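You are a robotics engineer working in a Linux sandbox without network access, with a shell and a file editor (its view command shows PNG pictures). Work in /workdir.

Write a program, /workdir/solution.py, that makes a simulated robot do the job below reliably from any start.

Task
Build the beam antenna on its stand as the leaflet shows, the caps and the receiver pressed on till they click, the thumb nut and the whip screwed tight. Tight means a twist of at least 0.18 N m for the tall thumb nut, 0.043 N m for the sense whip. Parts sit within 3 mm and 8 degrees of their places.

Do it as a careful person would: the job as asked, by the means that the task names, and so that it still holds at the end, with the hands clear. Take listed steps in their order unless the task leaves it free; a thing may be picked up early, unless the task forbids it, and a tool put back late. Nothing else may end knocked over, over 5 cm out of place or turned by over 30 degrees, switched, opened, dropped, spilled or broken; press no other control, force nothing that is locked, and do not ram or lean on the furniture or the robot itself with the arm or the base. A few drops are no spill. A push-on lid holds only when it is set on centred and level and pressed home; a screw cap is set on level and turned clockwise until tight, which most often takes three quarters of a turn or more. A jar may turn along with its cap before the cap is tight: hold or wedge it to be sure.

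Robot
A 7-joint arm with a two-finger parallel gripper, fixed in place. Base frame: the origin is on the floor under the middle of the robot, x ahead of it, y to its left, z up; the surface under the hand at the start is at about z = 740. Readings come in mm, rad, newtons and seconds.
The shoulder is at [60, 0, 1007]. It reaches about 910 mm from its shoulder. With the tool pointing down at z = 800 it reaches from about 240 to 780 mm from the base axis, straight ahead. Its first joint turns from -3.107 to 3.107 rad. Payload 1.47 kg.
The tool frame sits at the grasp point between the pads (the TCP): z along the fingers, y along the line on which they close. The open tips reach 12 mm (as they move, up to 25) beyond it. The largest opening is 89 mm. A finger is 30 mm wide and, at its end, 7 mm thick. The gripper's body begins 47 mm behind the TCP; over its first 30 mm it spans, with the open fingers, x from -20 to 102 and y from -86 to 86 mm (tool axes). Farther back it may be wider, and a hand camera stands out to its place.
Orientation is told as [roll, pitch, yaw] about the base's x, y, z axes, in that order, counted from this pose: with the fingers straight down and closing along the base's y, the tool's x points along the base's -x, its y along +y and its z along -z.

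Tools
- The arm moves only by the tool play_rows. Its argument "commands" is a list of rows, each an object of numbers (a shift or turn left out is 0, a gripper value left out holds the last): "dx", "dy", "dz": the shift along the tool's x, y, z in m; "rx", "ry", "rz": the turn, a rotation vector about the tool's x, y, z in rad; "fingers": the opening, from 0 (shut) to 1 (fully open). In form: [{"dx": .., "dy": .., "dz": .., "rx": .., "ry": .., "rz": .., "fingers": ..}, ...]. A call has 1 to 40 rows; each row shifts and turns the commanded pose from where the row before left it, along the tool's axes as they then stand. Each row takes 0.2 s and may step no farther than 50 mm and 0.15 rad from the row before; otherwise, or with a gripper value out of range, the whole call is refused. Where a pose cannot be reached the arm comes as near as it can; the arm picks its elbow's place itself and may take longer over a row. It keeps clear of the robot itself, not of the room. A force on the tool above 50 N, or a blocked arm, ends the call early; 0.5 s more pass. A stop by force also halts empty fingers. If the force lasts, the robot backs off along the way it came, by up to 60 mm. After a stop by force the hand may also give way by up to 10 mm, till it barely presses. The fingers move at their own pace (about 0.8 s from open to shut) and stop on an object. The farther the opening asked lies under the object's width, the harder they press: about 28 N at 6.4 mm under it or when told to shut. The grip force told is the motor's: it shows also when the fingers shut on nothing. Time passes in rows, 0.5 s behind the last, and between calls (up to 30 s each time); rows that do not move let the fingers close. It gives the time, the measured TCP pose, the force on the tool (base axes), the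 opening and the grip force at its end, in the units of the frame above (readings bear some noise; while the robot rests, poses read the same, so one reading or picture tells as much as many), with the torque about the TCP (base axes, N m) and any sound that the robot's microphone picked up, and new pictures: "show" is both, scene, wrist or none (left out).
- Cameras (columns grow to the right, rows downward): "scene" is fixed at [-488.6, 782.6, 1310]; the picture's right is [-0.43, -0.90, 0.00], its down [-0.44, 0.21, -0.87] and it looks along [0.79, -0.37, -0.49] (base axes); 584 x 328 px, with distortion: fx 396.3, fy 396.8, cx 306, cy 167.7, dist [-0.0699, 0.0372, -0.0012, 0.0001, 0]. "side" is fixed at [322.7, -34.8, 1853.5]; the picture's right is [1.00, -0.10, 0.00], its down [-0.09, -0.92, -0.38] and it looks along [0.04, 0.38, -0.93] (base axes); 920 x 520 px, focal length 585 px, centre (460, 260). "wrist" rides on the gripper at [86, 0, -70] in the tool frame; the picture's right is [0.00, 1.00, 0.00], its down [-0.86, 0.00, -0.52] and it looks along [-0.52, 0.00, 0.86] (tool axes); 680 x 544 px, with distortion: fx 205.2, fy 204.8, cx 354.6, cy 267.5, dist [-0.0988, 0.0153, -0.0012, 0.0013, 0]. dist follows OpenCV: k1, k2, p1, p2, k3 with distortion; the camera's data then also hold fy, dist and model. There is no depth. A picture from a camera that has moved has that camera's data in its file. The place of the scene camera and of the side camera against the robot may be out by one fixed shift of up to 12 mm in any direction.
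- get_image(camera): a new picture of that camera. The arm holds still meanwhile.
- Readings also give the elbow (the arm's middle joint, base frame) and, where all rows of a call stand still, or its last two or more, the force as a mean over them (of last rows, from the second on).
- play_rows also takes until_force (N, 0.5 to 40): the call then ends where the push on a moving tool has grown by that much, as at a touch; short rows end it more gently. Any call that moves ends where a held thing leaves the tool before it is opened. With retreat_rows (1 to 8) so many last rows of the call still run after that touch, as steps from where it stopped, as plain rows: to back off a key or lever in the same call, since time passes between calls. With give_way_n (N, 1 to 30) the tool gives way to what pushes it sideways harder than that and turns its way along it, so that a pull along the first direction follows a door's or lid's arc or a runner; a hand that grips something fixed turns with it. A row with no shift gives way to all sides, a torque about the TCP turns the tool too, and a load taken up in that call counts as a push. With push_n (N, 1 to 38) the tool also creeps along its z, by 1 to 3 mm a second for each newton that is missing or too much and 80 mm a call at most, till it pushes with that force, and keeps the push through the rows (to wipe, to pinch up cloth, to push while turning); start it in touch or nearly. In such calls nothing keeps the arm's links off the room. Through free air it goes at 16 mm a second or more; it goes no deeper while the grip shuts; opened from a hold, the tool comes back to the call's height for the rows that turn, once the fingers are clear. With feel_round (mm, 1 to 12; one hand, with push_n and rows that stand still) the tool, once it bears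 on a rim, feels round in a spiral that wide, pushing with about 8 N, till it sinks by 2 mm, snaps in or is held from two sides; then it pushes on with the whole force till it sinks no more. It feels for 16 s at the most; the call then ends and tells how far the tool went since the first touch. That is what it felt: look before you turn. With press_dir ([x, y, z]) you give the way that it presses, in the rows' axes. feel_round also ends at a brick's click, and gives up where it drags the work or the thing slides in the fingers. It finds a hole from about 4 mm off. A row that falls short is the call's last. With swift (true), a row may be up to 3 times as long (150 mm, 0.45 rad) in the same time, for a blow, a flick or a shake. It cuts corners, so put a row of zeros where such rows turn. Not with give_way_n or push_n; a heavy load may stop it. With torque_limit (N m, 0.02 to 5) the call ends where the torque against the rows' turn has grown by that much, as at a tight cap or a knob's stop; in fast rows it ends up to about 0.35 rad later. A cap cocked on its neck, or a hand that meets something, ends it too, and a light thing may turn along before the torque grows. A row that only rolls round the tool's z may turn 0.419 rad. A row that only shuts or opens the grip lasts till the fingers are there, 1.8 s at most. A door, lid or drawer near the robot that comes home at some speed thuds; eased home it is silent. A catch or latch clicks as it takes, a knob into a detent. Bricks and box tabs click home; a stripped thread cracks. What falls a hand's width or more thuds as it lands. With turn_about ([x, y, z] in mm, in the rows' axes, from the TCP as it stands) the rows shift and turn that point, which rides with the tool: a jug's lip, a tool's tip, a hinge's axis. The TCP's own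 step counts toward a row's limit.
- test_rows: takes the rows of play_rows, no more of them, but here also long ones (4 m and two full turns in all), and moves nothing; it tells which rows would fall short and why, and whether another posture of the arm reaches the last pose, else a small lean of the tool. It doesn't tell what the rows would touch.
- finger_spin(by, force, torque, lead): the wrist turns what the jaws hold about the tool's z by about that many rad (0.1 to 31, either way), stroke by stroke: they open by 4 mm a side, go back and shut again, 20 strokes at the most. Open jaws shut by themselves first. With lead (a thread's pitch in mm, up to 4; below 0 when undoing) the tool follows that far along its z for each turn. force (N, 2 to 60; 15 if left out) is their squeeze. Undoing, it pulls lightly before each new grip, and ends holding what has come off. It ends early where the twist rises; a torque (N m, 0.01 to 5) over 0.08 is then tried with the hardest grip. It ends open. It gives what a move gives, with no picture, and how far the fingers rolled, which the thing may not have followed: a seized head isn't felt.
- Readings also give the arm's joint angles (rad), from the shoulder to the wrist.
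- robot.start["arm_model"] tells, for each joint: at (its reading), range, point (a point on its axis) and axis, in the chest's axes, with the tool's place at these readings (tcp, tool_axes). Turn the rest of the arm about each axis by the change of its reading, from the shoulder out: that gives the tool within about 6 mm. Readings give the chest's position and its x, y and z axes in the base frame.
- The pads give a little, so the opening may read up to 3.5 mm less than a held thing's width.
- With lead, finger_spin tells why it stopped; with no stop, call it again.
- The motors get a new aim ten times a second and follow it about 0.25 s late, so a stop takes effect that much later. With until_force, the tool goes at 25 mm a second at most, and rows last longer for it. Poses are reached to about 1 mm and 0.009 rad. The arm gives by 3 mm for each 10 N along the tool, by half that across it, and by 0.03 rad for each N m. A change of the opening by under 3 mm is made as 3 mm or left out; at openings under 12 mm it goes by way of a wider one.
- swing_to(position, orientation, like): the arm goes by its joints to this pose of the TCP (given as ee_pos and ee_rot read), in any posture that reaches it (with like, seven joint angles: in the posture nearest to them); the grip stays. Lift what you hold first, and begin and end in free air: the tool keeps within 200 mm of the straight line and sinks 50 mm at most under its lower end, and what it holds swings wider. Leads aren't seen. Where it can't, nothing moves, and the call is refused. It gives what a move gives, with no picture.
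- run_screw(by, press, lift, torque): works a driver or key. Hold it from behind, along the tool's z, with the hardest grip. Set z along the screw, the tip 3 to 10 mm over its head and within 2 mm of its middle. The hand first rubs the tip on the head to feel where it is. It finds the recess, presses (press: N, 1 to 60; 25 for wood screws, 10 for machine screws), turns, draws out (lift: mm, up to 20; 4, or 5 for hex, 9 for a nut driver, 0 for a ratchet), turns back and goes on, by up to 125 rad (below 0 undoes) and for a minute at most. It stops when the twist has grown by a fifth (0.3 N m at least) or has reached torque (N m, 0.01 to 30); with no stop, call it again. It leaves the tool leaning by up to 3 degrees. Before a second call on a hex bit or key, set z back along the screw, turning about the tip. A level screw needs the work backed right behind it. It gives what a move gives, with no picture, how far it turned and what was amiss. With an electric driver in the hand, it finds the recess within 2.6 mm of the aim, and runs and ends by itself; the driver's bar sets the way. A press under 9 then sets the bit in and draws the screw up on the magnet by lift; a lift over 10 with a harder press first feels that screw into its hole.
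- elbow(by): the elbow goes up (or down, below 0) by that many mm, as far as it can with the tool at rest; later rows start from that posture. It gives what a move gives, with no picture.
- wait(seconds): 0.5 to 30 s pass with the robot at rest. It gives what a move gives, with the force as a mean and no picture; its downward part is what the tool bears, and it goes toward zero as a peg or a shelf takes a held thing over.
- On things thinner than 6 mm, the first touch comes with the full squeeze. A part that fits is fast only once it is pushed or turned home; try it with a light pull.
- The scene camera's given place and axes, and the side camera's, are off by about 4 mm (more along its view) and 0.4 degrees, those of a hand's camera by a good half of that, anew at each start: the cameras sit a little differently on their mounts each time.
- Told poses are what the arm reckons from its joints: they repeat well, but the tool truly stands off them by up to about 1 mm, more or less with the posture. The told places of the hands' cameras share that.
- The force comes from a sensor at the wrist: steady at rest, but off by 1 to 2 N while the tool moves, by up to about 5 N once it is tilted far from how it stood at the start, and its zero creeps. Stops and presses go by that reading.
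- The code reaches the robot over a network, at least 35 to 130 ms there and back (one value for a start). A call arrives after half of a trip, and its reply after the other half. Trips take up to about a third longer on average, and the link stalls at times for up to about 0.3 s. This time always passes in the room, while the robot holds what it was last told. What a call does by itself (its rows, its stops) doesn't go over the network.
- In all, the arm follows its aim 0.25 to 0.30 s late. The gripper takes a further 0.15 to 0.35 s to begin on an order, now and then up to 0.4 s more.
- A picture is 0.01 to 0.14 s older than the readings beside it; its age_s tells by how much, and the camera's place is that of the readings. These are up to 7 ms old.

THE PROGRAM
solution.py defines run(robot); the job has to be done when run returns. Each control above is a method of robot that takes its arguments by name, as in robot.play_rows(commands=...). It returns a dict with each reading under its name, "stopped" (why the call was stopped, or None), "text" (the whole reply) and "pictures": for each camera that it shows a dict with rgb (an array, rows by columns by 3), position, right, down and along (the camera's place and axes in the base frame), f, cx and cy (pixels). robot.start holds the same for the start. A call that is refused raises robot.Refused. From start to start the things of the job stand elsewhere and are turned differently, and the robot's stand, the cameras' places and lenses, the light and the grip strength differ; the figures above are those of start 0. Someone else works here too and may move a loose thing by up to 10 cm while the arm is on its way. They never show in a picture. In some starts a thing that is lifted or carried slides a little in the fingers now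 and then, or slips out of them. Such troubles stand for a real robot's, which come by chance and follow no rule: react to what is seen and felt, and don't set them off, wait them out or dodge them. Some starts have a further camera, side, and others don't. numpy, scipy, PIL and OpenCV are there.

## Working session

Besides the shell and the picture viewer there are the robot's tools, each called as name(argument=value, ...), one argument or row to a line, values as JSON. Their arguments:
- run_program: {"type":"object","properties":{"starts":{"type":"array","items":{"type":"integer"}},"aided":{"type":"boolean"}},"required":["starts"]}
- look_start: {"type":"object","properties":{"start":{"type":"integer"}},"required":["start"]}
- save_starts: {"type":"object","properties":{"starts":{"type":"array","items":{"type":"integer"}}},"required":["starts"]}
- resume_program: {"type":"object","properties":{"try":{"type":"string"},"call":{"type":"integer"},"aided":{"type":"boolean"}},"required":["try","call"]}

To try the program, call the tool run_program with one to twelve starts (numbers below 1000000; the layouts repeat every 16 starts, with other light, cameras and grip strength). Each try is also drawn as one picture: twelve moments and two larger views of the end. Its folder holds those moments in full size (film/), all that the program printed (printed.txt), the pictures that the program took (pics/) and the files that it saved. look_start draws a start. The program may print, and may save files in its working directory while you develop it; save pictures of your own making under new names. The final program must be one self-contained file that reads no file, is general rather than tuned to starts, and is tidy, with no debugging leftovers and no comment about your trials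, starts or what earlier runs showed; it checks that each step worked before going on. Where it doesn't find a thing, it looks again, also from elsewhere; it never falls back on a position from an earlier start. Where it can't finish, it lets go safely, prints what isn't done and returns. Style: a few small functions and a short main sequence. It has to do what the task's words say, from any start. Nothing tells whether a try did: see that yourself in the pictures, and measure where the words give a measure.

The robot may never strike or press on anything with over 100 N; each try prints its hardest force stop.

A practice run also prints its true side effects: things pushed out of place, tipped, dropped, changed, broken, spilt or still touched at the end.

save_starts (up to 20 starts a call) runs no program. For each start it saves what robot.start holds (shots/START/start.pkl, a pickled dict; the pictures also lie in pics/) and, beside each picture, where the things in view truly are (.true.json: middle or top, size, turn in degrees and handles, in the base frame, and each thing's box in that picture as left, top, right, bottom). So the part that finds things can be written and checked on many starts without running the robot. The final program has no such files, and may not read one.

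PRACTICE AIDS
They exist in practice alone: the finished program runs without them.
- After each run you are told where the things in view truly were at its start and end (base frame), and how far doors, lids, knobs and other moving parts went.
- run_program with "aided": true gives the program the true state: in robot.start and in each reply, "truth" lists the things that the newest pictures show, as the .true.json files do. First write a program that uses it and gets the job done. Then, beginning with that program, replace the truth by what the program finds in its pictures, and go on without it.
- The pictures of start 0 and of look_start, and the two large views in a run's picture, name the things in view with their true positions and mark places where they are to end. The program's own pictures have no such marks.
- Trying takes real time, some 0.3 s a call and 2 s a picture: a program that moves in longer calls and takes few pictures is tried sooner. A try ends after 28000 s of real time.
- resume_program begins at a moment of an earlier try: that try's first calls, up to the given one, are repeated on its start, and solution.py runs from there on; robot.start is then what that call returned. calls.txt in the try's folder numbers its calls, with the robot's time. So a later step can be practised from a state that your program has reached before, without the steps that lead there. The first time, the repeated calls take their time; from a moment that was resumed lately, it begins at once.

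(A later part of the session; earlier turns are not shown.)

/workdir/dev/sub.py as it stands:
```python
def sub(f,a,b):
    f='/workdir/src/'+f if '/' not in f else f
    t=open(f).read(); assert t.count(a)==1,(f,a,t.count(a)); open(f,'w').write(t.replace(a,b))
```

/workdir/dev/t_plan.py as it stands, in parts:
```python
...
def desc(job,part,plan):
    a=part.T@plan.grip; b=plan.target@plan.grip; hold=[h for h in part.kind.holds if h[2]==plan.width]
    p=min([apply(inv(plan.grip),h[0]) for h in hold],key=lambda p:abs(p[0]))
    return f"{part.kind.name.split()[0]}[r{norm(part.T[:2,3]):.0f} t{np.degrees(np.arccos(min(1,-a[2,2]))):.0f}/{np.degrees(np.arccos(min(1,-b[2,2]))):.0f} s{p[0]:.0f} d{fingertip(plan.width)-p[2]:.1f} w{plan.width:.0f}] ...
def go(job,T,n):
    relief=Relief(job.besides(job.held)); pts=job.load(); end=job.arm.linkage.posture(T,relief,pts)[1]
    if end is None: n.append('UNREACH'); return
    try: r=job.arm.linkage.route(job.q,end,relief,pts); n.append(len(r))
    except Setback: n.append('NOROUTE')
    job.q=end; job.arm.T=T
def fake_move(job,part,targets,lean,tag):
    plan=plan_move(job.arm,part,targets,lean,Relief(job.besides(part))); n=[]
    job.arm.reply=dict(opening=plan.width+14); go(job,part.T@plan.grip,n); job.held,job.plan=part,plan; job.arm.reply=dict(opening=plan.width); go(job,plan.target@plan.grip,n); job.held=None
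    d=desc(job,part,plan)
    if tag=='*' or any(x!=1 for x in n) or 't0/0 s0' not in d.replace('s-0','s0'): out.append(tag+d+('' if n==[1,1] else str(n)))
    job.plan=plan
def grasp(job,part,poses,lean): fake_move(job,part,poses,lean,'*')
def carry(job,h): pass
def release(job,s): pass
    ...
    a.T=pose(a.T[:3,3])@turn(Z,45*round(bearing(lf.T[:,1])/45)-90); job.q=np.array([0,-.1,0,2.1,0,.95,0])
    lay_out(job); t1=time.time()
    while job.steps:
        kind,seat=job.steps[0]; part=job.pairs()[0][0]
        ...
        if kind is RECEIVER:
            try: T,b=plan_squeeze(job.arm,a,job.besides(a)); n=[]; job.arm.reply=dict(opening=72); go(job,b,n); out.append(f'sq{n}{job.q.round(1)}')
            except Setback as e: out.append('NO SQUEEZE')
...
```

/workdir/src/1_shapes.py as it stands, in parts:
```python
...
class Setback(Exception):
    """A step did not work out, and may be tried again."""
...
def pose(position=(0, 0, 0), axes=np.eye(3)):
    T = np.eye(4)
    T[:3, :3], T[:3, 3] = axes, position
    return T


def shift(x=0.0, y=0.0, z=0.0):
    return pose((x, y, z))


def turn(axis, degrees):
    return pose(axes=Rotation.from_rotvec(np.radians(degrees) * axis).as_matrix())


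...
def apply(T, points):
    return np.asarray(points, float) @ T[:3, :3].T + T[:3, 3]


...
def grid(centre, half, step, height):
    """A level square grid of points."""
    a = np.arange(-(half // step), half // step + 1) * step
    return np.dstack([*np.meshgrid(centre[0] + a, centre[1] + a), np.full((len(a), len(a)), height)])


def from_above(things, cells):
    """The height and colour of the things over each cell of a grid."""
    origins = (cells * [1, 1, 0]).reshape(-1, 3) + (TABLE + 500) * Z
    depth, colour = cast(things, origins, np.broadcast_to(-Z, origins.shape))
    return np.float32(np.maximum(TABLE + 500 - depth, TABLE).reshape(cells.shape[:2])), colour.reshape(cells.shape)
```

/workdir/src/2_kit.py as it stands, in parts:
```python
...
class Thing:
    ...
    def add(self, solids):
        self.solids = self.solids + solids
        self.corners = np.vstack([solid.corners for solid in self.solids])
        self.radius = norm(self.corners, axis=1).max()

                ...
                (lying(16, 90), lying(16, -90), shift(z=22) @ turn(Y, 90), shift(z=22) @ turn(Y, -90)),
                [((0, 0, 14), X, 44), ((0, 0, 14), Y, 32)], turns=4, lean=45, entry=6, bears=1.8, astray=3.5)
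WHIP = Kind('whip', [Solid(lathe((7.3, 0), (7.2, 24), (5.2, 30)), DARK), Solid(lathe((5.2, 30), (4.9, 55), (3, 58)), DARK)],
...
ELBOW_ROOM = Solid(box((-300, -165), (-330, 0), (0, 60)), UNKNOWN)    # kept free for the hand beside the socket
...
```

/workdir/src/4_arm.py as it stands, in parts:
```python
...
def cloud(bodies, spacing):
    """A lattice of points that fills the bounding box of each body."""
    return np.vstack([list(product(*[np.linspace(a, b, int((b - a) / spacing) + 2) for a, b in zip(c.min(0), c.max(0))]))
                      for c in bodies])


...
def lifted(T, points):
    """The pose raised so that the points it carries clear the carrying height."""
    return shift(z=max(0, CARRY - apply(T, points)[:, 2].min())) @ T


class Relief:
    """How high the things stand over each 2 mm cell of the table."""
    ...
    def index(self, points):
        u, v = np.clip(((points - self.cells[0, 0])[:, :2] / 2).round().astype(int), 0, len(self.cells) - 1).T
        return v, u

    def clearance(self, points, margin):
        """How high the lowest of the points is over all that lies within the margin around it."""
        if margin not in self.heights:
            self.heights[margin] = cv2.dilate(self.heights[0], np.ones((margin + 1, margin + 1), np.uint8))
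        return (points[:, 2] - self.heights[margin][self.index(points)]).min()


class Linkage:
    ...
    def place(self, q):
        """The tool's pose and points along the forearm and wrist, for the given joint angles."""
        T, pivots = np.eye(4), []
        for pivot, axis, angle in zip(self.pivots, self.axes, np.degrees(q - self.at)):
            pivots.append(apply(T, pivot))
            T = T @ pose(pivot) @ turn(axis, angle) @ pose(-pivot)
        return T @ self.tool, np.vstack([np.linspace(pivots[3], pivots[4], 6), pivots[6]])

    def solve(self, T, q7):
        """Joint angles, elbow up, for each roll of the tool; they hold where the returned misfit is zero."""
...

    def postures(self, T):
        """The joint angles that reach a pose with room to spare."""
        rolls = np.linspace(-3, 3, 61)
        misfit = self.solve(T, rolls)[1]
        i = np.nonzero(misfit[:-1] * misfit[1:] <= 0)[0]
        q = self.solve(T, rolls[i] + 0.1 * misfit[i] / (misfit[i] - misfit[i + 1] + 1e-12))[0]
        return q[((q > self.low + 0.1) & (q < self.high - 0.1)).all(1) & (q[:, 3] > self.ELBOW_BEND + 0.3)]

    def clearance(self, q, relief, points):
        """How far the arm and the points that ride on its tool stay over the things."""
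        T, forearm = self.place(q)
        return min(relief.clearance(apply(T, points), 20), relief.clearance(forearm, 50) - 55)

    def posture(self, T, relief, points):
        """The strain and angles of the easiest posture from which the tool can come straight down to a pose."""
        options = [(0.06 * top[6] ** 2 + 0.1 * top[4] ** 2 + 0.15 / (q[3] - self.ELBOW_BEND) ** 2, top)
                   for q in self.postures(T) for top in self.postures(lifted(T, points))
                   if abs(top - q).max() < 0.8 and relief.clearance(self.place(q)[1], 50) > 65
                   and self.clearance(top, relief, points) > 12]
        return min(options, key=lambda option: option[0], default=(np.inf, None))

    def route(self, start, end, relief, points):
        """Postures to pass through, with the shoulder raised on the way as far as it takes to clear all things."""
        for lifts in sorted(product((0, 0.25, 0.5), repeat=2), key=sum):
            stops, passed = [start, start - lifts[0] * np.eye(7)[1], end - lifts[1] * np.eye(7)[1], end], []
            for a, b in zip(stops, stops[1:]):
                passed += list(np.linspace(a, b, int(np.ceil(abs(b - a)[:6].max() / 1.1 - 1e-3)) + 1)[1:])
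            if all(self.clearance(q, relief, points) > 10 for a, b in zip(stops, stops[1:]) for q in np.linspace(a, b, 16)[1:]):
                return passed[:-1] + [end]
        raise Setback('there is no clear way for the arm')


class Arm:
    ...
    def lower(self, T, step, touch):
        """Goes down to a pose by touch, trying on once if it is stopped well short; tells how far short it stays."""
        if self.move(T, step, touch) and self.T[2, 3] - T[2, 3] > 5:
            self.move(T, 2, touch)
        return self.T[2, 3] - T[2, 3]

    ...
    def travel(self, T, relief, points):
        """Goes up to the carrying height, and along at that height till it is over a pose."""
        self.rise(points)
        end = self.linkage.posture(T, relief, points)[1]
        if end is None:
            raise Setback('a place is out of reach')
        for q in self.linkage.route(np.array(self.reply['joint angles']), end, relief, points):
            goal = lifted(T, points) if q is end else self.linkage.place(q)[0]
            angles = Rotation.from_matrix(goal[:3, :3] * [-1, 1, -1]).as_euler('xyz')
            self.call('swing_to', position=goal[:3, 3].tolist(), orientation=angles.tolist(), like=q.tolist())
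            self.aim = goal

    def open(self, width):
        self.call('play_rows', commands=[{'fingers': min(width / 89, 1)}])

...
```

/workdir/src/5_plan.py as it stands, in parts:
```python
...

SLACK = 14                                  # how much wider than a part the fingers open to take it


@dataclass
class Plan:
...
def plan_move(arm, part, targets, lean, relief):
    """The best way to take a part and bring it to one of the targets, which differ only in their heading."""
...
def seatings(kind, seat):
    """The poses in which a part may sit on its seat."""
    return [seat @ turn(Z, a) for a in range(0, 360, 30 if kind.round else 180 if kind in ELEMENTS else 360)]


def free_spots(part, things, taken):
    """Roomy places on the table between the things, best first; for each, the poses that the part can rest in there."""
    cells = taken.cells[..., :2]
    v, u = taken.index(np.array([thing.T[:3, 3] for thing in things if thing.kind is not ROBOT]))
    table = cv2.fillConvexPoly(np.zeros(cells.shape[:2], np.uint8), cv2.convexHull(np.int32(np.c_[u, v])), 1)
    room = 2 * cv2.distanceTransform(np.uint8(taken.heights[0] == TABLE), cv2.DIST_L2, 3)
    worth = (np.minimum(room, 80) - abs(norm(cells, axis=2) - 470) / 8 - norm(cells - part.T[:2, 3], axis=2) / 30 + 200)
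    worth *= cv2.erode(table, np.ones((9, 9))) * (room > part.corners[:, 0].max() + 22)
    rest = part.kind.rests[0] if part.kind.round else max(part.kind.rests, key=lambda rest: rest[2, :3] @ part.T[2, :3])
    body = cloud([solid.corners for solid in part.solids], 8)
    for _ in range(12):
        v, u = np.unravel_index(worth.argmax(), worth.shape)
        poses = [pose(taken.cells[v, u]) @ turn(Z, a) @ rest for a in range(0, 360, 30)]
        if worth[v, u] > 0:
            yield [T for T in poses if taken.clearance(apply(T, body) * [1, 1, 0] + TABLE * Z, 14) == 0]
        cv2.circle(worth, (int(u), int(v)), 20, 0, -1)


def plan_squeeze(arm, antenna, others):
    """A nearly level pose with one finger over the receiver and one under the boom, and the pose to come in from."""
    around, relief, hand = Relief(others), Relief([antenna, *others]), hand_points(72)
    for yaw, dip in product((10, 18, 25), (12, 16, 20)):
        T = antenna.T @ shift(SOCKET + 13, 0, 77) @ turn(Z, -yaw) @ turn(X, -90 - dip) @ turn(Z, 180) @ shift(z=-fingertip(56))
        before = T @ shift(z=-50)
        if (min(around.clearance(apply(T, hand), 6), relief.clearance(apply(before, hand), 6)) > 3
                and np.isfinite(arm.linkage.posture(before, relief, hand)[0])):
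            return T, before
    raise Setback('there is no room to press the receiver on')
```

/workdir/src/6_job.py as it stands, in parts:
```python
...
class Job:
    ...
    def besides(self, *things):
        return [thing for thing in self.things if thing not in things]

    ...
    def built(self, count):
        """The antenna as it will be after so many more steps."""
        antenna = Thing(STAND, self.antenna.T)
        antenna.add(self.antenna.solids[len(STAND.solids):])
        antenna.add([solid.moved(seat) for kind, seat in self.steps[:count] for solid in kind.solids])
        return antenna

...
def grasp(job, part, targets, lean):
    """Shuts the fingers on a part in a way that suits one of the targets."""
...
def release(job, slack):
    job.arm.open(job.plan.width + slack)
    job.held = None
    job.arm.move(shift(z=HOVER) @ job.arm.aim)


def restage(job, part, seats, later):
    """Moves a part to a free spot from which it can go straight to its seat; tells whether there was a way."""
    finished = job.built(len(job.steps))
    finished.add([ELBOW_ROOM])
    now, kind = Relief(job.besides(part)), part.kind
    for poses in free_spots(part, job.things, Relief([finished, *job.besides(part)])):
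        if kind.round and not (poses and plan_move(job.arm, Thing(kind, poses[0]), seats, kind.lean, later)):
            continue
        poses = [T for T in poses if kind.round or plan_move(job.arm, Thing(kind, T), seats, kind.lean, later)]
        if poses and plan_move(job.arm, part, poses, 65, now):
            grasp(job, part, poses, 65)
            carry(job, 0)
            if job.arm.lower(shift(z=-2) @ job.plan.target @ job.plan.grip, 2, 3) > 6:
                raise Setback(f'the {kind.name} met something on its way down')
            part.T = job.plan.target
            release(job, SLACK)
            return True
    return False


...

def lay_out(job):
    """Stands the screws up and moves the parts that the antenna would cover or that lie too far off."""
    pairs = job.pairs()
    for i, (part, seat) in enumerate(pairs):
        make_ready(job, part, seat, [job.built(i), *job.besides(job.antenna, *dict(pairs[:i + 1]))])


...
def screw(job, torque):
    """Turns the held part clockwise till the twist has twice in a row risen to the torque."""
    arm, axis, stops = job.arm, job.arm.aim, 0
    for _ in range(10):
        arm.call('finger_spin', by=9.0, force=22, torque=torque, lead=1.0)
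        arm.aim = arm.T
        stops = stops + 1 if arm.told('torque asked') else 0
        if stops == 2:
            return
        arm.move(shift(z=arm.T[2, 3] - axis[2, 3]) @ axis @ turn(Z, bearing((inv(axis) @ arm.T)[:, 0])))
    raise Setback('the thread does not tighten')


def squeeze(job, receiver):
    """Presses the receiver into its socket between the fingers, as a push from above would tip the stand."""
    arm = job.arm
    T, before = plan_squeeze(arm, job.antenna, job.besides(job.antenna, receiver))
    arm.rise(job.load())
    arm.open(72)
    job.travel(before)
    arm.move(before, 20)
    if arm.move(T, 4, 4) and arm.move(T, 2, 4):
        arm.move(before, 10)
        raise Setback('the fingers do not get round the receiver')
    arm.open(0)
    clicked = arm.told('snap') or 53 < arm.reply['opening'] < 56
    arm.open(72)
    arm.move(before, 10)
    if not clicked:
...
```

```bash
cd /workdir && python3 - <<'E'
exec(open('dev/sub.py').read())
sub('4_arm.py',"relief.clearance(self.place(q)[1], 50) > 65","relief.clearance(self.place(q)[1], 50) > 90")
sub('5_plan.py',"""    worth = (np.minimum(room, 80) - abs(norm(cells, axis=2) - 470) / 8 - norm(cells - part.T[:2, 3], axis=2) / 30 + 200)
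    worth *= cv2.erode(table, np.ones((9, 9))) * (room > part.corners[:, 0].max() + 22)
""","""    worth = 200 + np.minimum(room, 75) - ((norm(cells, axis=2) - 500) / 40) ** 2 - norm(cells - part.T[:2, 3], axis=2) / 40
    worth *= cv2.erode(table, np.ones((9, 9))) * (room > 32)
""")
sub('5_plan.py',"+ TABLE * Z, 14) == 0]","+ TABLE * Z, 20) == 0]")
sub('dev/t_plan.py',"    lay_out(job); t1=time.time()\n","""    before=draw(job); lay_out(job); t1=time.time(); cv2.imwrite(f'/tmp/p{s}.png',np.maximum(draw(job,1),0)*0.7+0.3*before)
""")
sub('dev/t_plan.py',"def carry(job,h): pass","""def draw(job,full=0):
    cells=grid((450,100),680,2.5,TABLE); th=job.things+([job.built(16)] if full else [])
    h,c=from_above(th,cells); return np.clip(np.nan_to_num(c,nan=0.2)*130,0,255)[::-1,60:-60,::-1].copy()
def carry(job,h): pass""")
E
cat > /tmp/pl.sh <<'E'
cd /workdir; (timeout 560 python3 dev/t_plan.py 0 2 4 6 8 10 12 14 > /tmp/a.txt 2>&1 & timeout 560 python3 dev/t_plan.py 1 3 5 7 9 11 13 15 > /tmp/b.txt 2>&1; wait); sort -n /tmp/a.txt /tmp/b.txt
python3 - <<'P'
import cv2,numpy as np
ims=[cv2.imread(f'/tmp/p{s}.png') for s in range(16)]
cv2.imwrite('/tmp/v.png',np.vstack([np.hstack(ims[i:i+4]) for i in range(0,16,4)]))
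P
E
bash /tmp/pl.sh
```

```text
 0 26+23s *blue[r907 t45/45 s3 d-8.3 w26][2, 2] *cap[r770 t15/15 s-4 d3.0 w16][2, 1] *cap[r720 t8/8 s-4 d5.0 w16] *whip[r721 t30/63 s11 d3.0 w10][1, 'UNREACH'] FAIL thumb nut green[r762 t8/8 s-4 d3.0 w22] FAIL cap FAIL receiver sq[2][ 1.5  0.2  0.   2.3 -2.   1.   1. ] whip[r495 t0/0 s0 d8.0 w10][2, 1]
[ WARN:0@24.977] global loadsave.cpp:1063 imwrite_ Unsupported depth image for selected encoder is fallbacked to CV_8U.
[ WARN:0@26.561] global loadsave.cpp:1063 imwrite_ Unsupported depth image for selected encoder is fallbacked to CV_8U.
 1 24+17s *thumb[r443 t23/56 s4 d6.5 w25][1, 2] *green[r559 t0/0 s-0 d5.0 w22][2, 1] *cap[r565 t0/0 s0 d5.0 w16] *cap[r794 t15/15 s4 d3.0 w16] *receiver[r709 t0/0 s0 d8.0 w44] *whip[r482 t45/48 s-12 d3.0 w10] red[r373 t0/0 s-0 d5.0 w22][2, 2] cap[r602 t0/0 s-4 d5.0 w16] receiver[r665 t53/37 s-4 d6.5 w44][2, 3] sq[3][ 1.  -0.   0.   2.6 -1.8  1.2  1. ] whip[r416 t0/0 s-0 d8.0 w10][2, 1]
 2 22+24s *thumb[r642 t23/56 s4 d6.5 w25][1, 2] *cap[r509 t0/0 s0 d6.5 w16][2, 1] red[r648 t0/0 s-0 d5.0 w22][2, 1] orange[r605 t8/7 s0 d3.0 w22] green[r732 t0/0 s0 d5.0 w22][2, 1] cap[r497 t0/0 s-4 d5.0 w16] cap[r571 t0/0 s0 d5.0 w16][1, 2] receiver[r530 t53/37 s-4 d6.5 w44][2, 3] sq[2][ 0.7 -0.3  0.   2.9 -2.   1.   1. ] FAIL whip
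 3 25+19s *thumb[r362 t30/48 s8 d6.5 w25][1, 2] *orange[r572 t0/0 s0 d5.0 w22][2, 1] *cap[r600 t0/0 s0 d5.0 w16] *cap[r614 t0/0 s0 d5.0 w16] *cap[r751 t15/15 s-4 d3.0 w16][2, 2] *receiver[r608 t0/0 s0 d8.0 w44] *whip[r529 t30/63 s11 d3.0 w10][1, 'UNREACH'] boom[r400 t0/0 s0 d5.0 w16][2, 1] cap[r661 t0/0 s-4 d5.0 w16] cap[r466 t0/0 s0 d6.5 w16][2, 2] *receiver[r602 t0/0 s0 d8.0 w44] receiver[r599 t60/30 s-4 d6.5 w44][1, 'UNREACH'] sq[2][ 1.5 -0.   0.   2.6 -2.1  1.   1.1] whip[r520 t0/0 s0 d8.0 w10][2, 1]
 4 15+15s *thumb[r363 t23/56 s4 d6.5 w25][1, 2] *blue[r547 t0/0 s0 d5.0 w22][2, 1] *cap[r553 t0/0 s0 d5.0 w16] *cap[r599 t0/0 s0 d5.0 w16][1, 2] red[r527 t0/0 s0 d5.0 w22][2, 2] orange[r748 t0/0 s0 d5.0 w22][3, 3] cap[r576 t0/0 s-0 d5.0 w16][2, 2] receiver[r587 t53/37 s-4 d6.5 w44][3, 3] sq[3][ 1.  -0.   0.   2.6 -1.8  1.2  1. ] FAIL whip
 5 21+13s *thumb[r586 t23/56 s4 d6.5 w25][1, 3] *orange[r829 t23/22 s-11 d6.5 w26][3, 2] *purple[r532 t0/0 s-0 d5.0 w22] *cap[r596 t0/0 s0 d5.0 w16][2, 1] *cap[r794 t15/15 s-4 d3.0 w16] *receiver[r536 t0/0 s8 d8.0 w44] *whip[r756 t45/48 s-11 d3.0 w10][2, 2] boom[r351 t0/0 s-0 d5.0 w16][2, 1] blue[r577 t8/8 s-4 d3.0 w22] red[r498 t0/0 s0 d5.0 w22][2, 2] cap[r724 t0/0 s0 d5.0 w16][2, 2] cap[r610 t0/0 s0 d6.5 w16][1, 2] cap[r651 t0/0 s0 d5.0 w16][2, 2] receiver[r432 t52/38 s-4 d6.5 w44][2, 4] sq[3][ 1.  -0.   0.   2.6 -1.8  1.2  1. ] whip[r690 t0/0 s0 d8.0 w10][2, 1]
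 6 17+18s *thumb[r772 t38/40 s-4 d5.0 w25][2, 2] *blue[r862 t45/45 s3 d-8.3 w26][2, 'UNREACH'] *cap[r575 t0/0 s0 d5.0 w16][2, 1] *cap[r795 t23/22 s-4 d3.0 w16][2, 2] *whip[r696 t45/48 s-12 d3.0 w10][2, 3] boom[r385 t0/0 s-0 d5.0 w16][2, 1] green[r640 t8/8 s-12 d6.5 w26] receiver[r681 t45/45 s-8 d8.0 w44][2, 1] sq[1][ 1.7  0.2  0.   2.3 -1.9  1.1  1. ] whip[r678 t0/0 s0 d8.0 w10][2, 1]
 7 30+19s *thumb[r369 t15/63 s0 d6.5 w25][1, 2] *blue[r600 t0/0 s-0 d5.0 w22] *yellow[r848 t30/30 s-8 d3.0 w22] *cap[r547 t0/0 s-0 d5.0 w16] *cap[r649 t0/0 s0 d5.0 w16] *whip[r593 t38/56 s12 d3.0 w10][2, 2] boom[r410 t0/0 s-0 d5.0 w16][2, 1] yellow[r724 t8/8 s4 d3.0 w22] cap[r479 t0/0 s-4 d5.0 w16] cap[r614 t0/0 s0 d6.5 w16][2, 2] FAIL receiver sq[2][ 1.6  0.1  0.   2.5 -2.   1.1  1. ] whip[r557 t0/0 s0 d8.0 w10][2, 1]
 8 18+16s *thumb[r665 t23/55 s4 d6.5 w25][1, 3] *red[r536 t0/0 s-0 d5.0 w22][2, 1] *orange[r826 t15/15 s-4 d3.0 w22][1, 2] *cap[r916 t45/45 s-11 d5.0 w16]['UNREACH', 2] *cap[r819 t23/22 s-4 d3.0 w16][2, 2] *receiver[r625 t0/0 s0 d8.0 w44] *whip[r637 t30/63 s11 d3.0 w10][2, 'UNREACH'] boom[r429 t0/0 s0 d5.0 w16][2, 1] cap[r606 t0/0 s-12 d3.0 w16] cap[r732 t0/0 s0 d5.0 w16][2, 2] cap[r707 t0/0 s0 d5.0 w16][2, 2] receiver[r347 t60/30 s-4 d6.5 w44][1, 2] sq[3][ 1.1  0.2  0.   2.3 -1.7  1.2  0.9] whip[r627 t0/0 s0 d8.0 w10][2, 1]
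 9 15+16s *thumb[r508 t38/40 s-4 d5.0 w25] *orange[r849 t30/30 s-4 d3.0 w26] *cap[r571 t0/0 s0 d6.5 w16] *cap[r481 t0/0 s-0 d5.0 w16] *receiver[r463 t0/0 s0 d8.0 w44] *whip[r445 t30/63 s12 d3.0 w10][1, 4] boom[r361 t0/0 s0 d5.0 w16][2, 1] green[r697 t8/8 s-0 d3.0 w22] cap[r545 t0/0 s0 d6.5 w16][1, 2] cap[r622 t0/0 s-0 d6.5 w16][2, 2] receiver[r467 t60/30 s-4 d6.5 w44][3, 1] sq[3][ 1.3 -0.1  0.   2.7 -2.2  1.   1.1] whip[r454 t0/0 s0 d8.0 w10][3, 1]
10 21+16s *blue[r584 t0/0 s0 d5.0 w22] *cap[r703 t0/0 s-0 d6.5 w16] *cap[r787 t8/7 s-4 d5.0 w16][2, 2] FAIL thumb nut orange[r772 t8/7 s0 d3.0 w22][2, 2] cap[r552 t0/0 s-8 d5.0 w16] cap[r724 t0/0 s-0 d5.0 w16][2, 2] FAIL receiver sq[3][ 1.1  0.4  0.   2.1 -1.7  1.2  0.8] FAIL whip
11 16+15s *thumb[r448 t23/56 s4 d6.5 w25][1, 2] *cap[r554 t0/0 s-0 d5.0 w16][3, 1] *cap[r756 t8/8 s-4 d5.0 w16][2, 1] *receiver[r714 t0/0 s0 d8.0 w44] *whip[r513 t30/63 s12 d3.0 w10][1, 'UNREACH'] boom[r373 t0/0 s-0 d5.0 w16][2, 1] red[r401 t0/0 s-0 d5.0 w22][2, 2] orange[r749 t0/0 s-0 d5.0 w22][2, 2] green[r489 t8/7 s-8 d3.0 w22] cap[r451 t0/0 s-8 d5.0 w16] cap[r702 t0/0 s0 d6.5 w16][1, 2] receiver[r675 t52/38 s-4 d5.0 w44][1, 3] sq[3][ 1.  -0.   0.   2.6 -1.8  1.2  1. ] whip[r497 t0/0 s0 d8.0 w10][2, 1]
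12 16+15s *thumb[r467 t30/48 s4 d5.0 w25][1, 2] *cap[r542 t0/0 s0 d5.0 w16][2, 1] red[r543 t0/0 s-0 d5.0 w22][2, 2] orange[r758 t8/8 s0 d3.0 w22][2, 2] green[r615 t8/7 s4 d3.0 w22]['UNREACH', 1] cap[r630 t0/0 s-4 d3.0 w16] cap[r381 t0/0 s-0 d6.5 w16][1, 2] cap[r475 t0/0 s-0 d6.5 w16][2, 2] receiver[r567 t45/45 s-4 d6.5 w44] sq[3][ 0.7 -0.3  0.   2.9 -2.   1.   1. ] *whip[r324 t30/63 s11 d3.0 w10][3, 3] whip[r607 t0/0 s0 d8.0 w10][2, 2]
13 17+15s *thumb[r590 t23/55 s4 d6.5 w25][2, 2] *orange[r863 t30/30 s-8 d3.0 w22][2, 2] *cap[r527 t0/0 s-0 d6.5 w16] *cap[r773 t8/8 s-4 d5.0 w16][2, 2] *receiver[r679 t8/7 s-0 d8.0 w44][2, 1] *whip[r573 t30/63 s12 d3.0 w10][1, 2] red[r480 t0/0 s0 d5.0 w22][2, 2] yellow[r509 t8/7 s0 d3.0 w22] receiver[r667 t52/38 s-4 d8.0 w44][1, 3] sq[3][ 1.  -0.   0.   2.6 -1.8  1.2  1. ] whip[r413 t0/0 s0 d8.0 w10][2, 1]
14 16+13s *thumb[r585 t30/48 s4 d5.0 w25][1, 2] *yellow[r538 t0/0 s0 d5.0 w22][2, 1] *green[r780 t15/15 s-11 d6.5 w26] *cap[r764 t8/7 s-4 d5.0 w16][2, 1] *receiver[r696 t0/0 s0 d8.0 w44][1, 2] *whip[r580 t38/55 s12 d3.0 w10][2, 3] boom[r351 t0/0 s0 d5.0 w16][3, 1] red[r423 t0/0 s0 d5.0 w22][2, 2] cap[r578 t0/0 s-4 d5.0 w16] cap[r571 t0/0 s0 d6.5 w16][2, 2] receiver[r461 t52/38 s-4 d6.5 w44][3, 4] sq[3][ 1.  -0.   0.   2.6 -1.8  1.2  1. ] whip[r608 t0/0 s0 d8.0 w10][2, 1]
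15 25+18s *thumb[r640 t45/33 s-8 d6.5 w25][2, 2] *orange[r834 t23/23 s-8 d3.0 w22][3, 1] *purple[r626 t0/0 s0 d5.0 w22] *cap[r500 t0/0 s0 d5.0 w16] *receiver[r666 t0/0 s0 d8.0 w44] *whip[r309 t38/56 s12 d3.0 w10][1, 4] boom[r370 t0/0 s-0 d5.0 w16][2, 1] red[r605 t0/0 s0 d5.0 w22][2, 1] FAIL green element cap[r590 t0/0 s-8 d3.0 w16] cap[r478 t0/0 s-0 d5.0 w16][1, 2] cap[r739 t0/0 s0 d5.0 w16][1, 2] receiver[r663 t45/45 s-4 d6.5 w44] sq[3][ 0.5 -0.4  0.   2.9 -2.2  0.9  1.1] whip[r399 t0/0 s0 d8.0 w10][3, 1]
```

View /tmp/v.png

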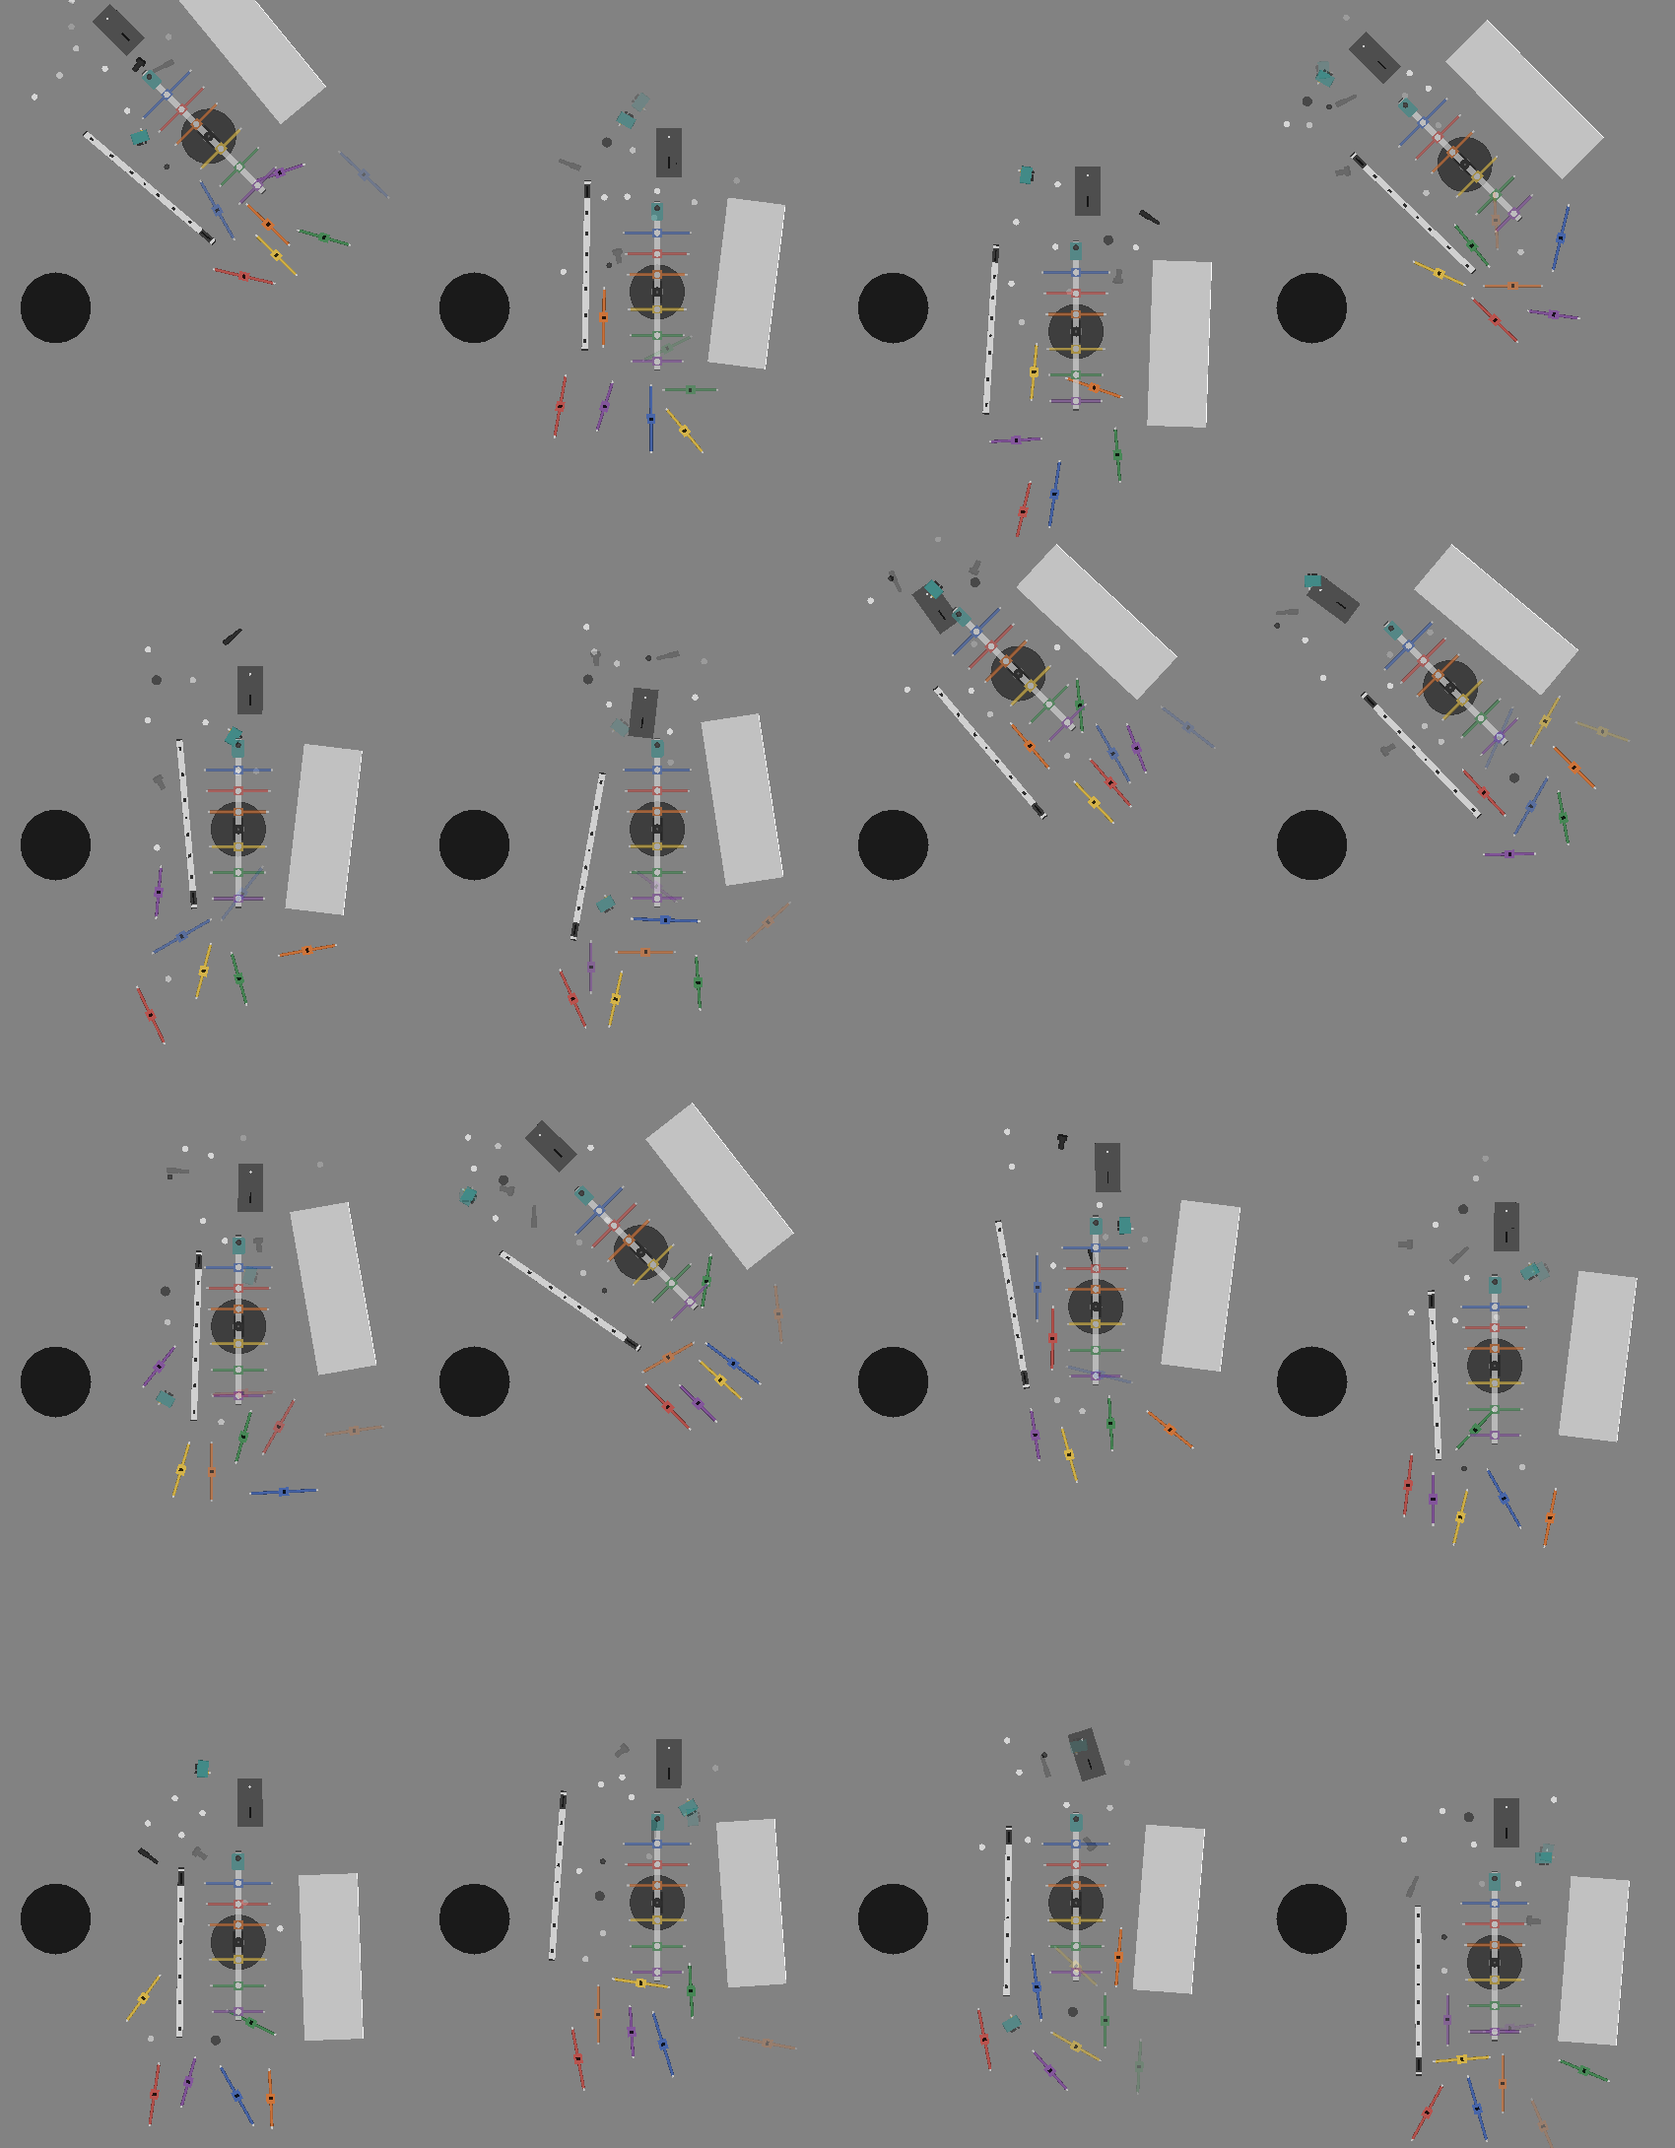

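```bash
cd /workdir && python3 - <<'E'
exec(open('dev/sub.py').read())
f='4_arm.py'
t=open('src/'+f).read()
a=t.index("    def postures(self, T):"); b=t.index("    def clearance(self, q, relief")
t=t[:a]+'''    def postures(self, T, spare):
        """The joint angles that reach a pose; with spare, only those that keep well off the limits."""
        rolls, room = np.linspace(-3, 3, 61), 0.04 + 0.08 * spare
        misfit = self.solve(T, rolls)[1]
        i = np.nonzero(misfit[:-1] * misfit[1:] <= 0)[0]
        q = self.solve(T, rolls[i] + 0.1 * misfit[i] / (misfit[i] - misfit[i + 1] + 1e-12))[0]
        return q[((q > self.low + room) & (q < self.high - room)).all(1) & (q[:, 3] > self.ELBOW_BEND + 3 * room)]

'''+t[b:]
a=t.index("    def posture(self, T, relief"); b=t.index("    def route(")
t=t[:a]+'''    def posture(self, T, relief, points, spare=True):
        """The strain and angles of the easiest posture from which the tool can come straight down to a pose."""
        options = [(0.06 * top[6] ** 2 + 0.1 * top[4] ** 2 + 0.15 / (q[3] - self.ELBOW_BEND) ** 2, top)
                   for q in self.postures(T, spare) if relief.clearance(self.place(q)[1], 50) > 72 + 16 * spare
                   for top in self.postures(lifted(T, points), spare)
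                   if abs(top - q).max() < 1.1 - 0.3 * spare and self.clearance(top, relief, points) > 10 + 10 * spare]
        return min(options, key=lambda option: option[0], default=(np.inf, None))

'''+t[b:]
t=t.replace("end = self.linkage.posture(T, relief, points)[1]","end = self.linkage.posture(T, relief, points, spare=False)[1]")
t=t.replace("relief, points) > 10 for a, b","relief, points) > 5 for a, b")
open('src/'+f,'w').write(t)
f='5_plan.py'
sub(f,"def free_spots(part, things, taken):\n    \"\"\"Roomy places on the table between the things, best first; for each, the poses that the part can rest in there.\"\"\"",
"def free_spots(part, things, taken):\n    \"\"\"Roomy places on the table between the things, best first.\"\"\"")
t=open('src/'+f).read()
a=t.index("    rest = part.kind.rests[0] if"); b=t.index("def plan_squeeze")
t=t[:a]+'''    for _ in range(10):
        v, u = np.unravel_index(worth.argmax(), worth.shape)
        if worth[v, u] > 0:
            yield pose(taken.cells[v, u])
        cv2.circle(worth, (int(u), int(v)), 25, 0, -1)


def plan_staging(arm, part, things, taken, rest, suits):
    """Poses on one free spot, resting in the given way, that suit what comes next and that the part can be put in."""
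    relief = Relief([thing for thing in things if thing is not part])
    body = cloud([solid.corners for solid in part.solids], 8)
    for spot in free_spots(part, things, taken):
        poses = [spot @ turn(Z, a) @ rest for a in range(0, 360, 30)]
        poses = [T for T in poses if taken.clearance(apply(T, body) * [1, 1, 0] + TABLE * Z, 20) == 0]
        if poses and plan_move(arm, part, poses, STEEP, relief):
            if part.kind.round and rest[2, 2] == 1:
                poses = poses if suits(poses[0]) else []
            else:
                poses = [T for T in poses if suits(T)]
            if poses and plan_move(arm, part, poses, STEEP, relief):
                return poses
    return None


'''+t[b:]
t=t.replace("""to take it

""","""to take it
STEEP = 65                                  # how far from plumb the hand may be when it sets a part down

""",1)
open('src/'+f,'w').write(t)
f='6_job.py'
t=open('src/'+f).read()
a=t.index("def restage("); b=t.index("def lay_out(")
t=t[:a]+'''def restage(job, part, poses):
    """Moves a part to one of the given poses on the table."""
    grasp(job, part, poses, STEEP)
    carry(job, 0)
    if job.arm.lower(shift(z=-2) @ job.plan.target @ job.plan.grip, 2, 3) > 6:
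        raise Setback(f'the {part.kind.name} met something on its way down')
    part.T = job.plan.target
    release(job, SLACK)


def make_ready(job, part, seat, others):
    """Moves and turns a part on the table till it can go straight to its seat among the others; tells whether it can."""
    arm, kind, later = job.arm, part.kind, Relief(others)

    def mountable(T):
        return plan_move(arm, Thing(kind, T), seatings(kind, job.antenna.T @ seat), kind.lean, later)

    def raisable(T):
        return plan_move(arm, Thing(kind, T), seatings(kind, shift(*T[:2, 3], TABLE)), 45, later)

    for _ in range(3):
        if mountable(part.T):
            return True
        finished = job.built(len(job.steps))
        finished.add([ELBOW_ROOM])
        taken = Relief([finished, *job.besides(part)])
        ways = [(rest, mountable) for rest in sorted(kind.rests, key=lambda rest: -rest[2, :3] @ part.T[2, :3])]
        ways = [(kind.rests[0], mountable), (kind.rests[1], raisable)] if kind.round else ways
        poses = next(filter(None, (plan_staging(arm, part, job.things, taken, *way) for way in ways)), None)
        if poses is None:
            break
        restage(job, part, poses)
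    return False


'''+t[b:]
open('src/'+f,'w').write(t)
sub('2_kit.py',"[((0, 0, 14), X, 44), ((0, 0, 14), Y, 32)], turns=4","[((0, 0, 14), X, 44), ((0, 0, 14), Y, 32), *[(corner, Z, 28) for corner in box(17, 11, (14,))]],\n                turns=4")
sub('dev/t_plan.py',"end=job.arm.linkage.posture(T,relief,pts)[1]","end=job.arm.linkage.posture(T,relief,pts,False)[1]")
sub('dev/t_plan.py',"key=lambda p:abs(p[0]))","key=lambda p:norm(p-[0,0,20]))")
sub('dev/t_plan.py',"np.maximum(draw(job,1),0)*0.7+0.3*before","np.uint8(draw(job,1)*0.7+0.3*before)")
sub('dev/t_plan.py',"any(x!=1 for x in n) or 't0/0 s0' not in d.replace('s-0','s0'): out.append(tag+d+('' if n==[1,1] else str(n)))","any(isinstance(x,str) for x in n) or 't0/0 s0' not in d.replace('s-0','s0'): out.append(tag+d+''.join(x for x in n if isinstance(x,str)))")
sub('dev/t_plan.py',"out.append(f'sq{n}{job.q.round(1)}')","out.append(f'sq{n}')")
E
bash /tmp/pl.sh
```

```text
 0 27+21s *thumb[r655 t8/8 s0 d8.0 w25] *thumb[r594 t23/56 s4 d6.5 w25] *blue[r907 t45/45 s-8 d3.0 w26] *cap[r770 t15/15 s-4 d3.0 w16] *cap[r720 t8/8 s-4 d5.0 w16] *receiver[r504 t45/45 s-0 d8.0 w28] *whip[r721 t30/63 s11 d3.0 w10] green[r762 t8/8 s-4 d3.0 w22] FAIL cap *receiver[r495 t8/8 s-0 d5.0 w28] receiver[r501 t45/45 s8 d5.0 w32] sq[4]
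 1 35+13s *thumb[r443 t23/56 s4 d6.5 w25] *green[r559 t0/0 s-0 d5.0 w22] *cap[r565 t0/0 s0 d5.0 w16] *cap[r300 t8/7 s4 d5.0 w16] *cap[r794 t15/15 s4 d3.0 w16] *receiver[r709 t8/7 s0 d6.5 w28] *whip[r482 t45/48 s-12 d3.0 w10] cap[r602 t0/0 s-4 d5.0 w16] receiver[r665 t53/37 s-4 d6.5 w44] sq[2]
 2 16+12s *thumb[r642 t23/56 s4 d6.5 w25] *cap[r509 t0/0 s0 d6.5 w16] *whip[r729 t0/0 s-0 d3.0 w10] *whip[r635 t30/63 s12 d3.0 w10] orange[r605 t0/0 s-4 d5.0 w22] cap[r497 t0/0 s-4 d5.0 w16] receiver[r530 t53/37 s-4 d6.5 w44] sq[2]
 3 25+18s *thumb[r362 t30/48 s8 d6.5 w25] *orange[r572 t0/0 s0 d5.0 w22] *cap[r600 t0/0 s0 d5.0 w16] *cap[r614 t0/0 s0 d5.0 w16] *cap[r751 t15/15 s-4 d3.0 w16] *receiver[r608 t45/45 s0 d8.0 w28] *whip[r529 t30/63 s11 d3.0 w10] cap[r661 t0/0 s-4 d5.0 w16] *receiver[r602 t0/0 s-0 d8.0 w32] receiver[r602 t45/45 s-8 d6.5 w32] sq[2]
 4 19+12s *thumb[r363 t23/56 s4 d6.5 w25] *blue[r547 t0/0 s0 d5.0 w22] *cap[r553 t0/0 s0 d5.0 w16] *cap[r599 t0/0 s0 d5.0 w16] *whip[r705 t8/8 s-4 d3.0 w10] *whip[r622 t38/55 s12 d3.0 w10] receiver[r587 t53/37 s-4 d6.5 w44] sq[2]
 5 21+12s *thumb[r586 t23/56 s4 d6.5 w25] *orange[r829 t23/22 s-11 d6.5 w26] *purple[r532 t0/0 s-0 d5.0 w22] *cap[r596 t0/0 s0 d5.0 w16] *cap[r794 t15/15 s-4 d3.0 w16] *receiver[r536 t0/0 s-0 d8.0 w28] *whip[r756 t45/48 s-11 d3.0 w10] blue[r577 t8/8 s-4 d3.0 w22] receiver[r432 t53/37 s-4 d6.5 w44] sq[2]
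 6 20+19s *thumb[r772 t38/40 s-4 d5.0 w25] *cap[r575 t0/0 s0 d5.0 w16] *cap[r795 t23/22 s-4 d3.0 w16] *whip[r696 t45/48 s-12 d3.0 w10] *blue[r862 t30/30 s-4 d3.0 w26] green[r640 t8/8 s-12 d6.5 w26] receiver[r681 t45/45 s-8 d8.0 w44] sq[1]
 7 32+17s *thumb[r369 t15/63 s0 d6.5 w25] *blue[r600 t0/0 s-0 d5.0 w22] *yellow[r848 t30/30 s-8 d3.0 w22] *cap[r547 t0/0 s-0 d5.0 w16] *cap[r649 t0/0 s0 d5.0 w16] *receiver[r686 t38/52 s-0 d8.0 w28] *whip[r593 t45/48 s-12 d3.0 w10] yellow[r724 t8/8 s4 d3.0 w22] cap[r479 t0/0 s-12 d5.0 w16] receiver[r536 t53/37 s0 d8.0 w32] sq[2]
 8 26+17s *thumb[r665 t23/55 s4 d6.5 w25] *red[r536 t0/0 s-0 d5.0 w22] *orange[r826 t15/15 s-4 d3.0 w22] *cap[r819 t23/22 s-4 d3.0 w16] *receiver[r625 t0/0 s0 d8.0 w28] *whip[r637 t30/63 s11 d3.0 w10] cap[r606 t0/0 s-12 d3.0 w16] FAIL cap receiver[r347 t60/30 s-4 d6.5 w44] sq[3]
 9 21+13s *thumb[r508 t38/40 s-4 d5.0 w25] *orange[r849 t30/30 s-4 d3.0 w26] *cap[r571 t0/0 s0 d6.5 w16] *cap[r481 t0/0 s-0 d5.0 w16] *receiver[r463 t0/0 s0 d8.0 w44] *whip[r445 t30/63 s12 d3.0 w10] receiver[r467 t60/30 s-4 d6.5 w44] sq[3]
10 24+17s *thumb[r765 t15/15 s0 d6.5 w25] *thumb[r478 t30/48 s4 d5.0 w25] *blue[r584 t0/0 s-0 d5.0 w22] *cap[r703 t0/0 s-0 d6.5 w16] *cap[r787 t8/7 s-4 d5.0 w16] *whip[r653 t0/0 s0 d3.0 w10] *whip[r570 t45/48 s-11 d3.0 w10] orange[r772 t8/7 s0 d3.0 w22] green[r621 t0/0 s4 d5.0 w22] cap[r552 t0/0 s-8 d5.0 w16] FAIL receiver sq[3]
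11 17+13s *thumb[r448 t23/56 s4 d6.5 w25] *cap[r554 t0/0 s-0 d5.0 w16] *cap[r756 t8/8 s-4 d5.0 w16] *receiver[r714 t0/0 s0 d8.0 w44] *whip[r513 t30/63 s12 d3.0 w10] green[r489 t8/7 s-8 d3.0 w22] cap[r451 t0/0 s-8 d5.0 w16] receiver[r675 t52/38 s-4 d5.0 w44] sq[2]
12 15+13s *thumb[r467 t23/56 s4 d6.5 w25] *cap[r542 t0/0 s0 d5.0 w16] *whip[r324 t45/48 s-11 d3.0 w10] orange[r758 t8/8 s0 d3.0 w22] green[r615 t0/0 s-4 d3.0 w22] cap[r630 t0/0 s-4 d3.0 w16] receiver[r567 t45/45 s-4 d6.5 w44] sq[3]
13 18+13s *thumb[r590 t23/55 s4 d6.5 w25] *orange[r863 t30/30 s-8 d3.0 w22] *cap[r527 t0/0 s-0 d6.5 w16] *cap[r773 t8/8 s-4 d5.0 w16] *receiver[r679 t8/7 s-0 d8.0 w44] *whip[r573 t30/63 s12 d3.0 w10] yellow[r509 t0/0 s4 d5.0 w22] receiver[r667 t52/38 s-4 d8.0 w44] sq[2]
14 18+13s *thumb[r585 t30/48 s4 d5.0 w25] *yellow[r538 t0/0 s0 d5.0 w22] *green[r780 t15/15 s-11 d6.5 w26] *cap[r764 t8/7 s-4 d5.0 w16] *receiver[r696 t0/0 s-0 d8.0 w28] *whip[r580 t38/55 s12 d3.0 w10] cap[r578 t0/0 s-4 d5.0 w16] receiver[r461 t53/37 s-4 d6.5 w44] sq[2]
15 19+14s *thumb[r640 t45/33 s-8 d6.5 w25] *orange[r834 t23/23 s-8 d3.0 w22] *purple[r626 t0/0 s0 d5.0 w22] *cap[r500 t0/0 s0 d5.0 w16] *receiver[r666 t0/0 s0 d8.0 w44] *whip[r309 t38/56 s12 d3.0 w10] FAIL green element cap[r590 t0/0 s-8 d3.0 w16] receiver[r663 t45/45 s-4 d6.5 w44] sq[3]
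```

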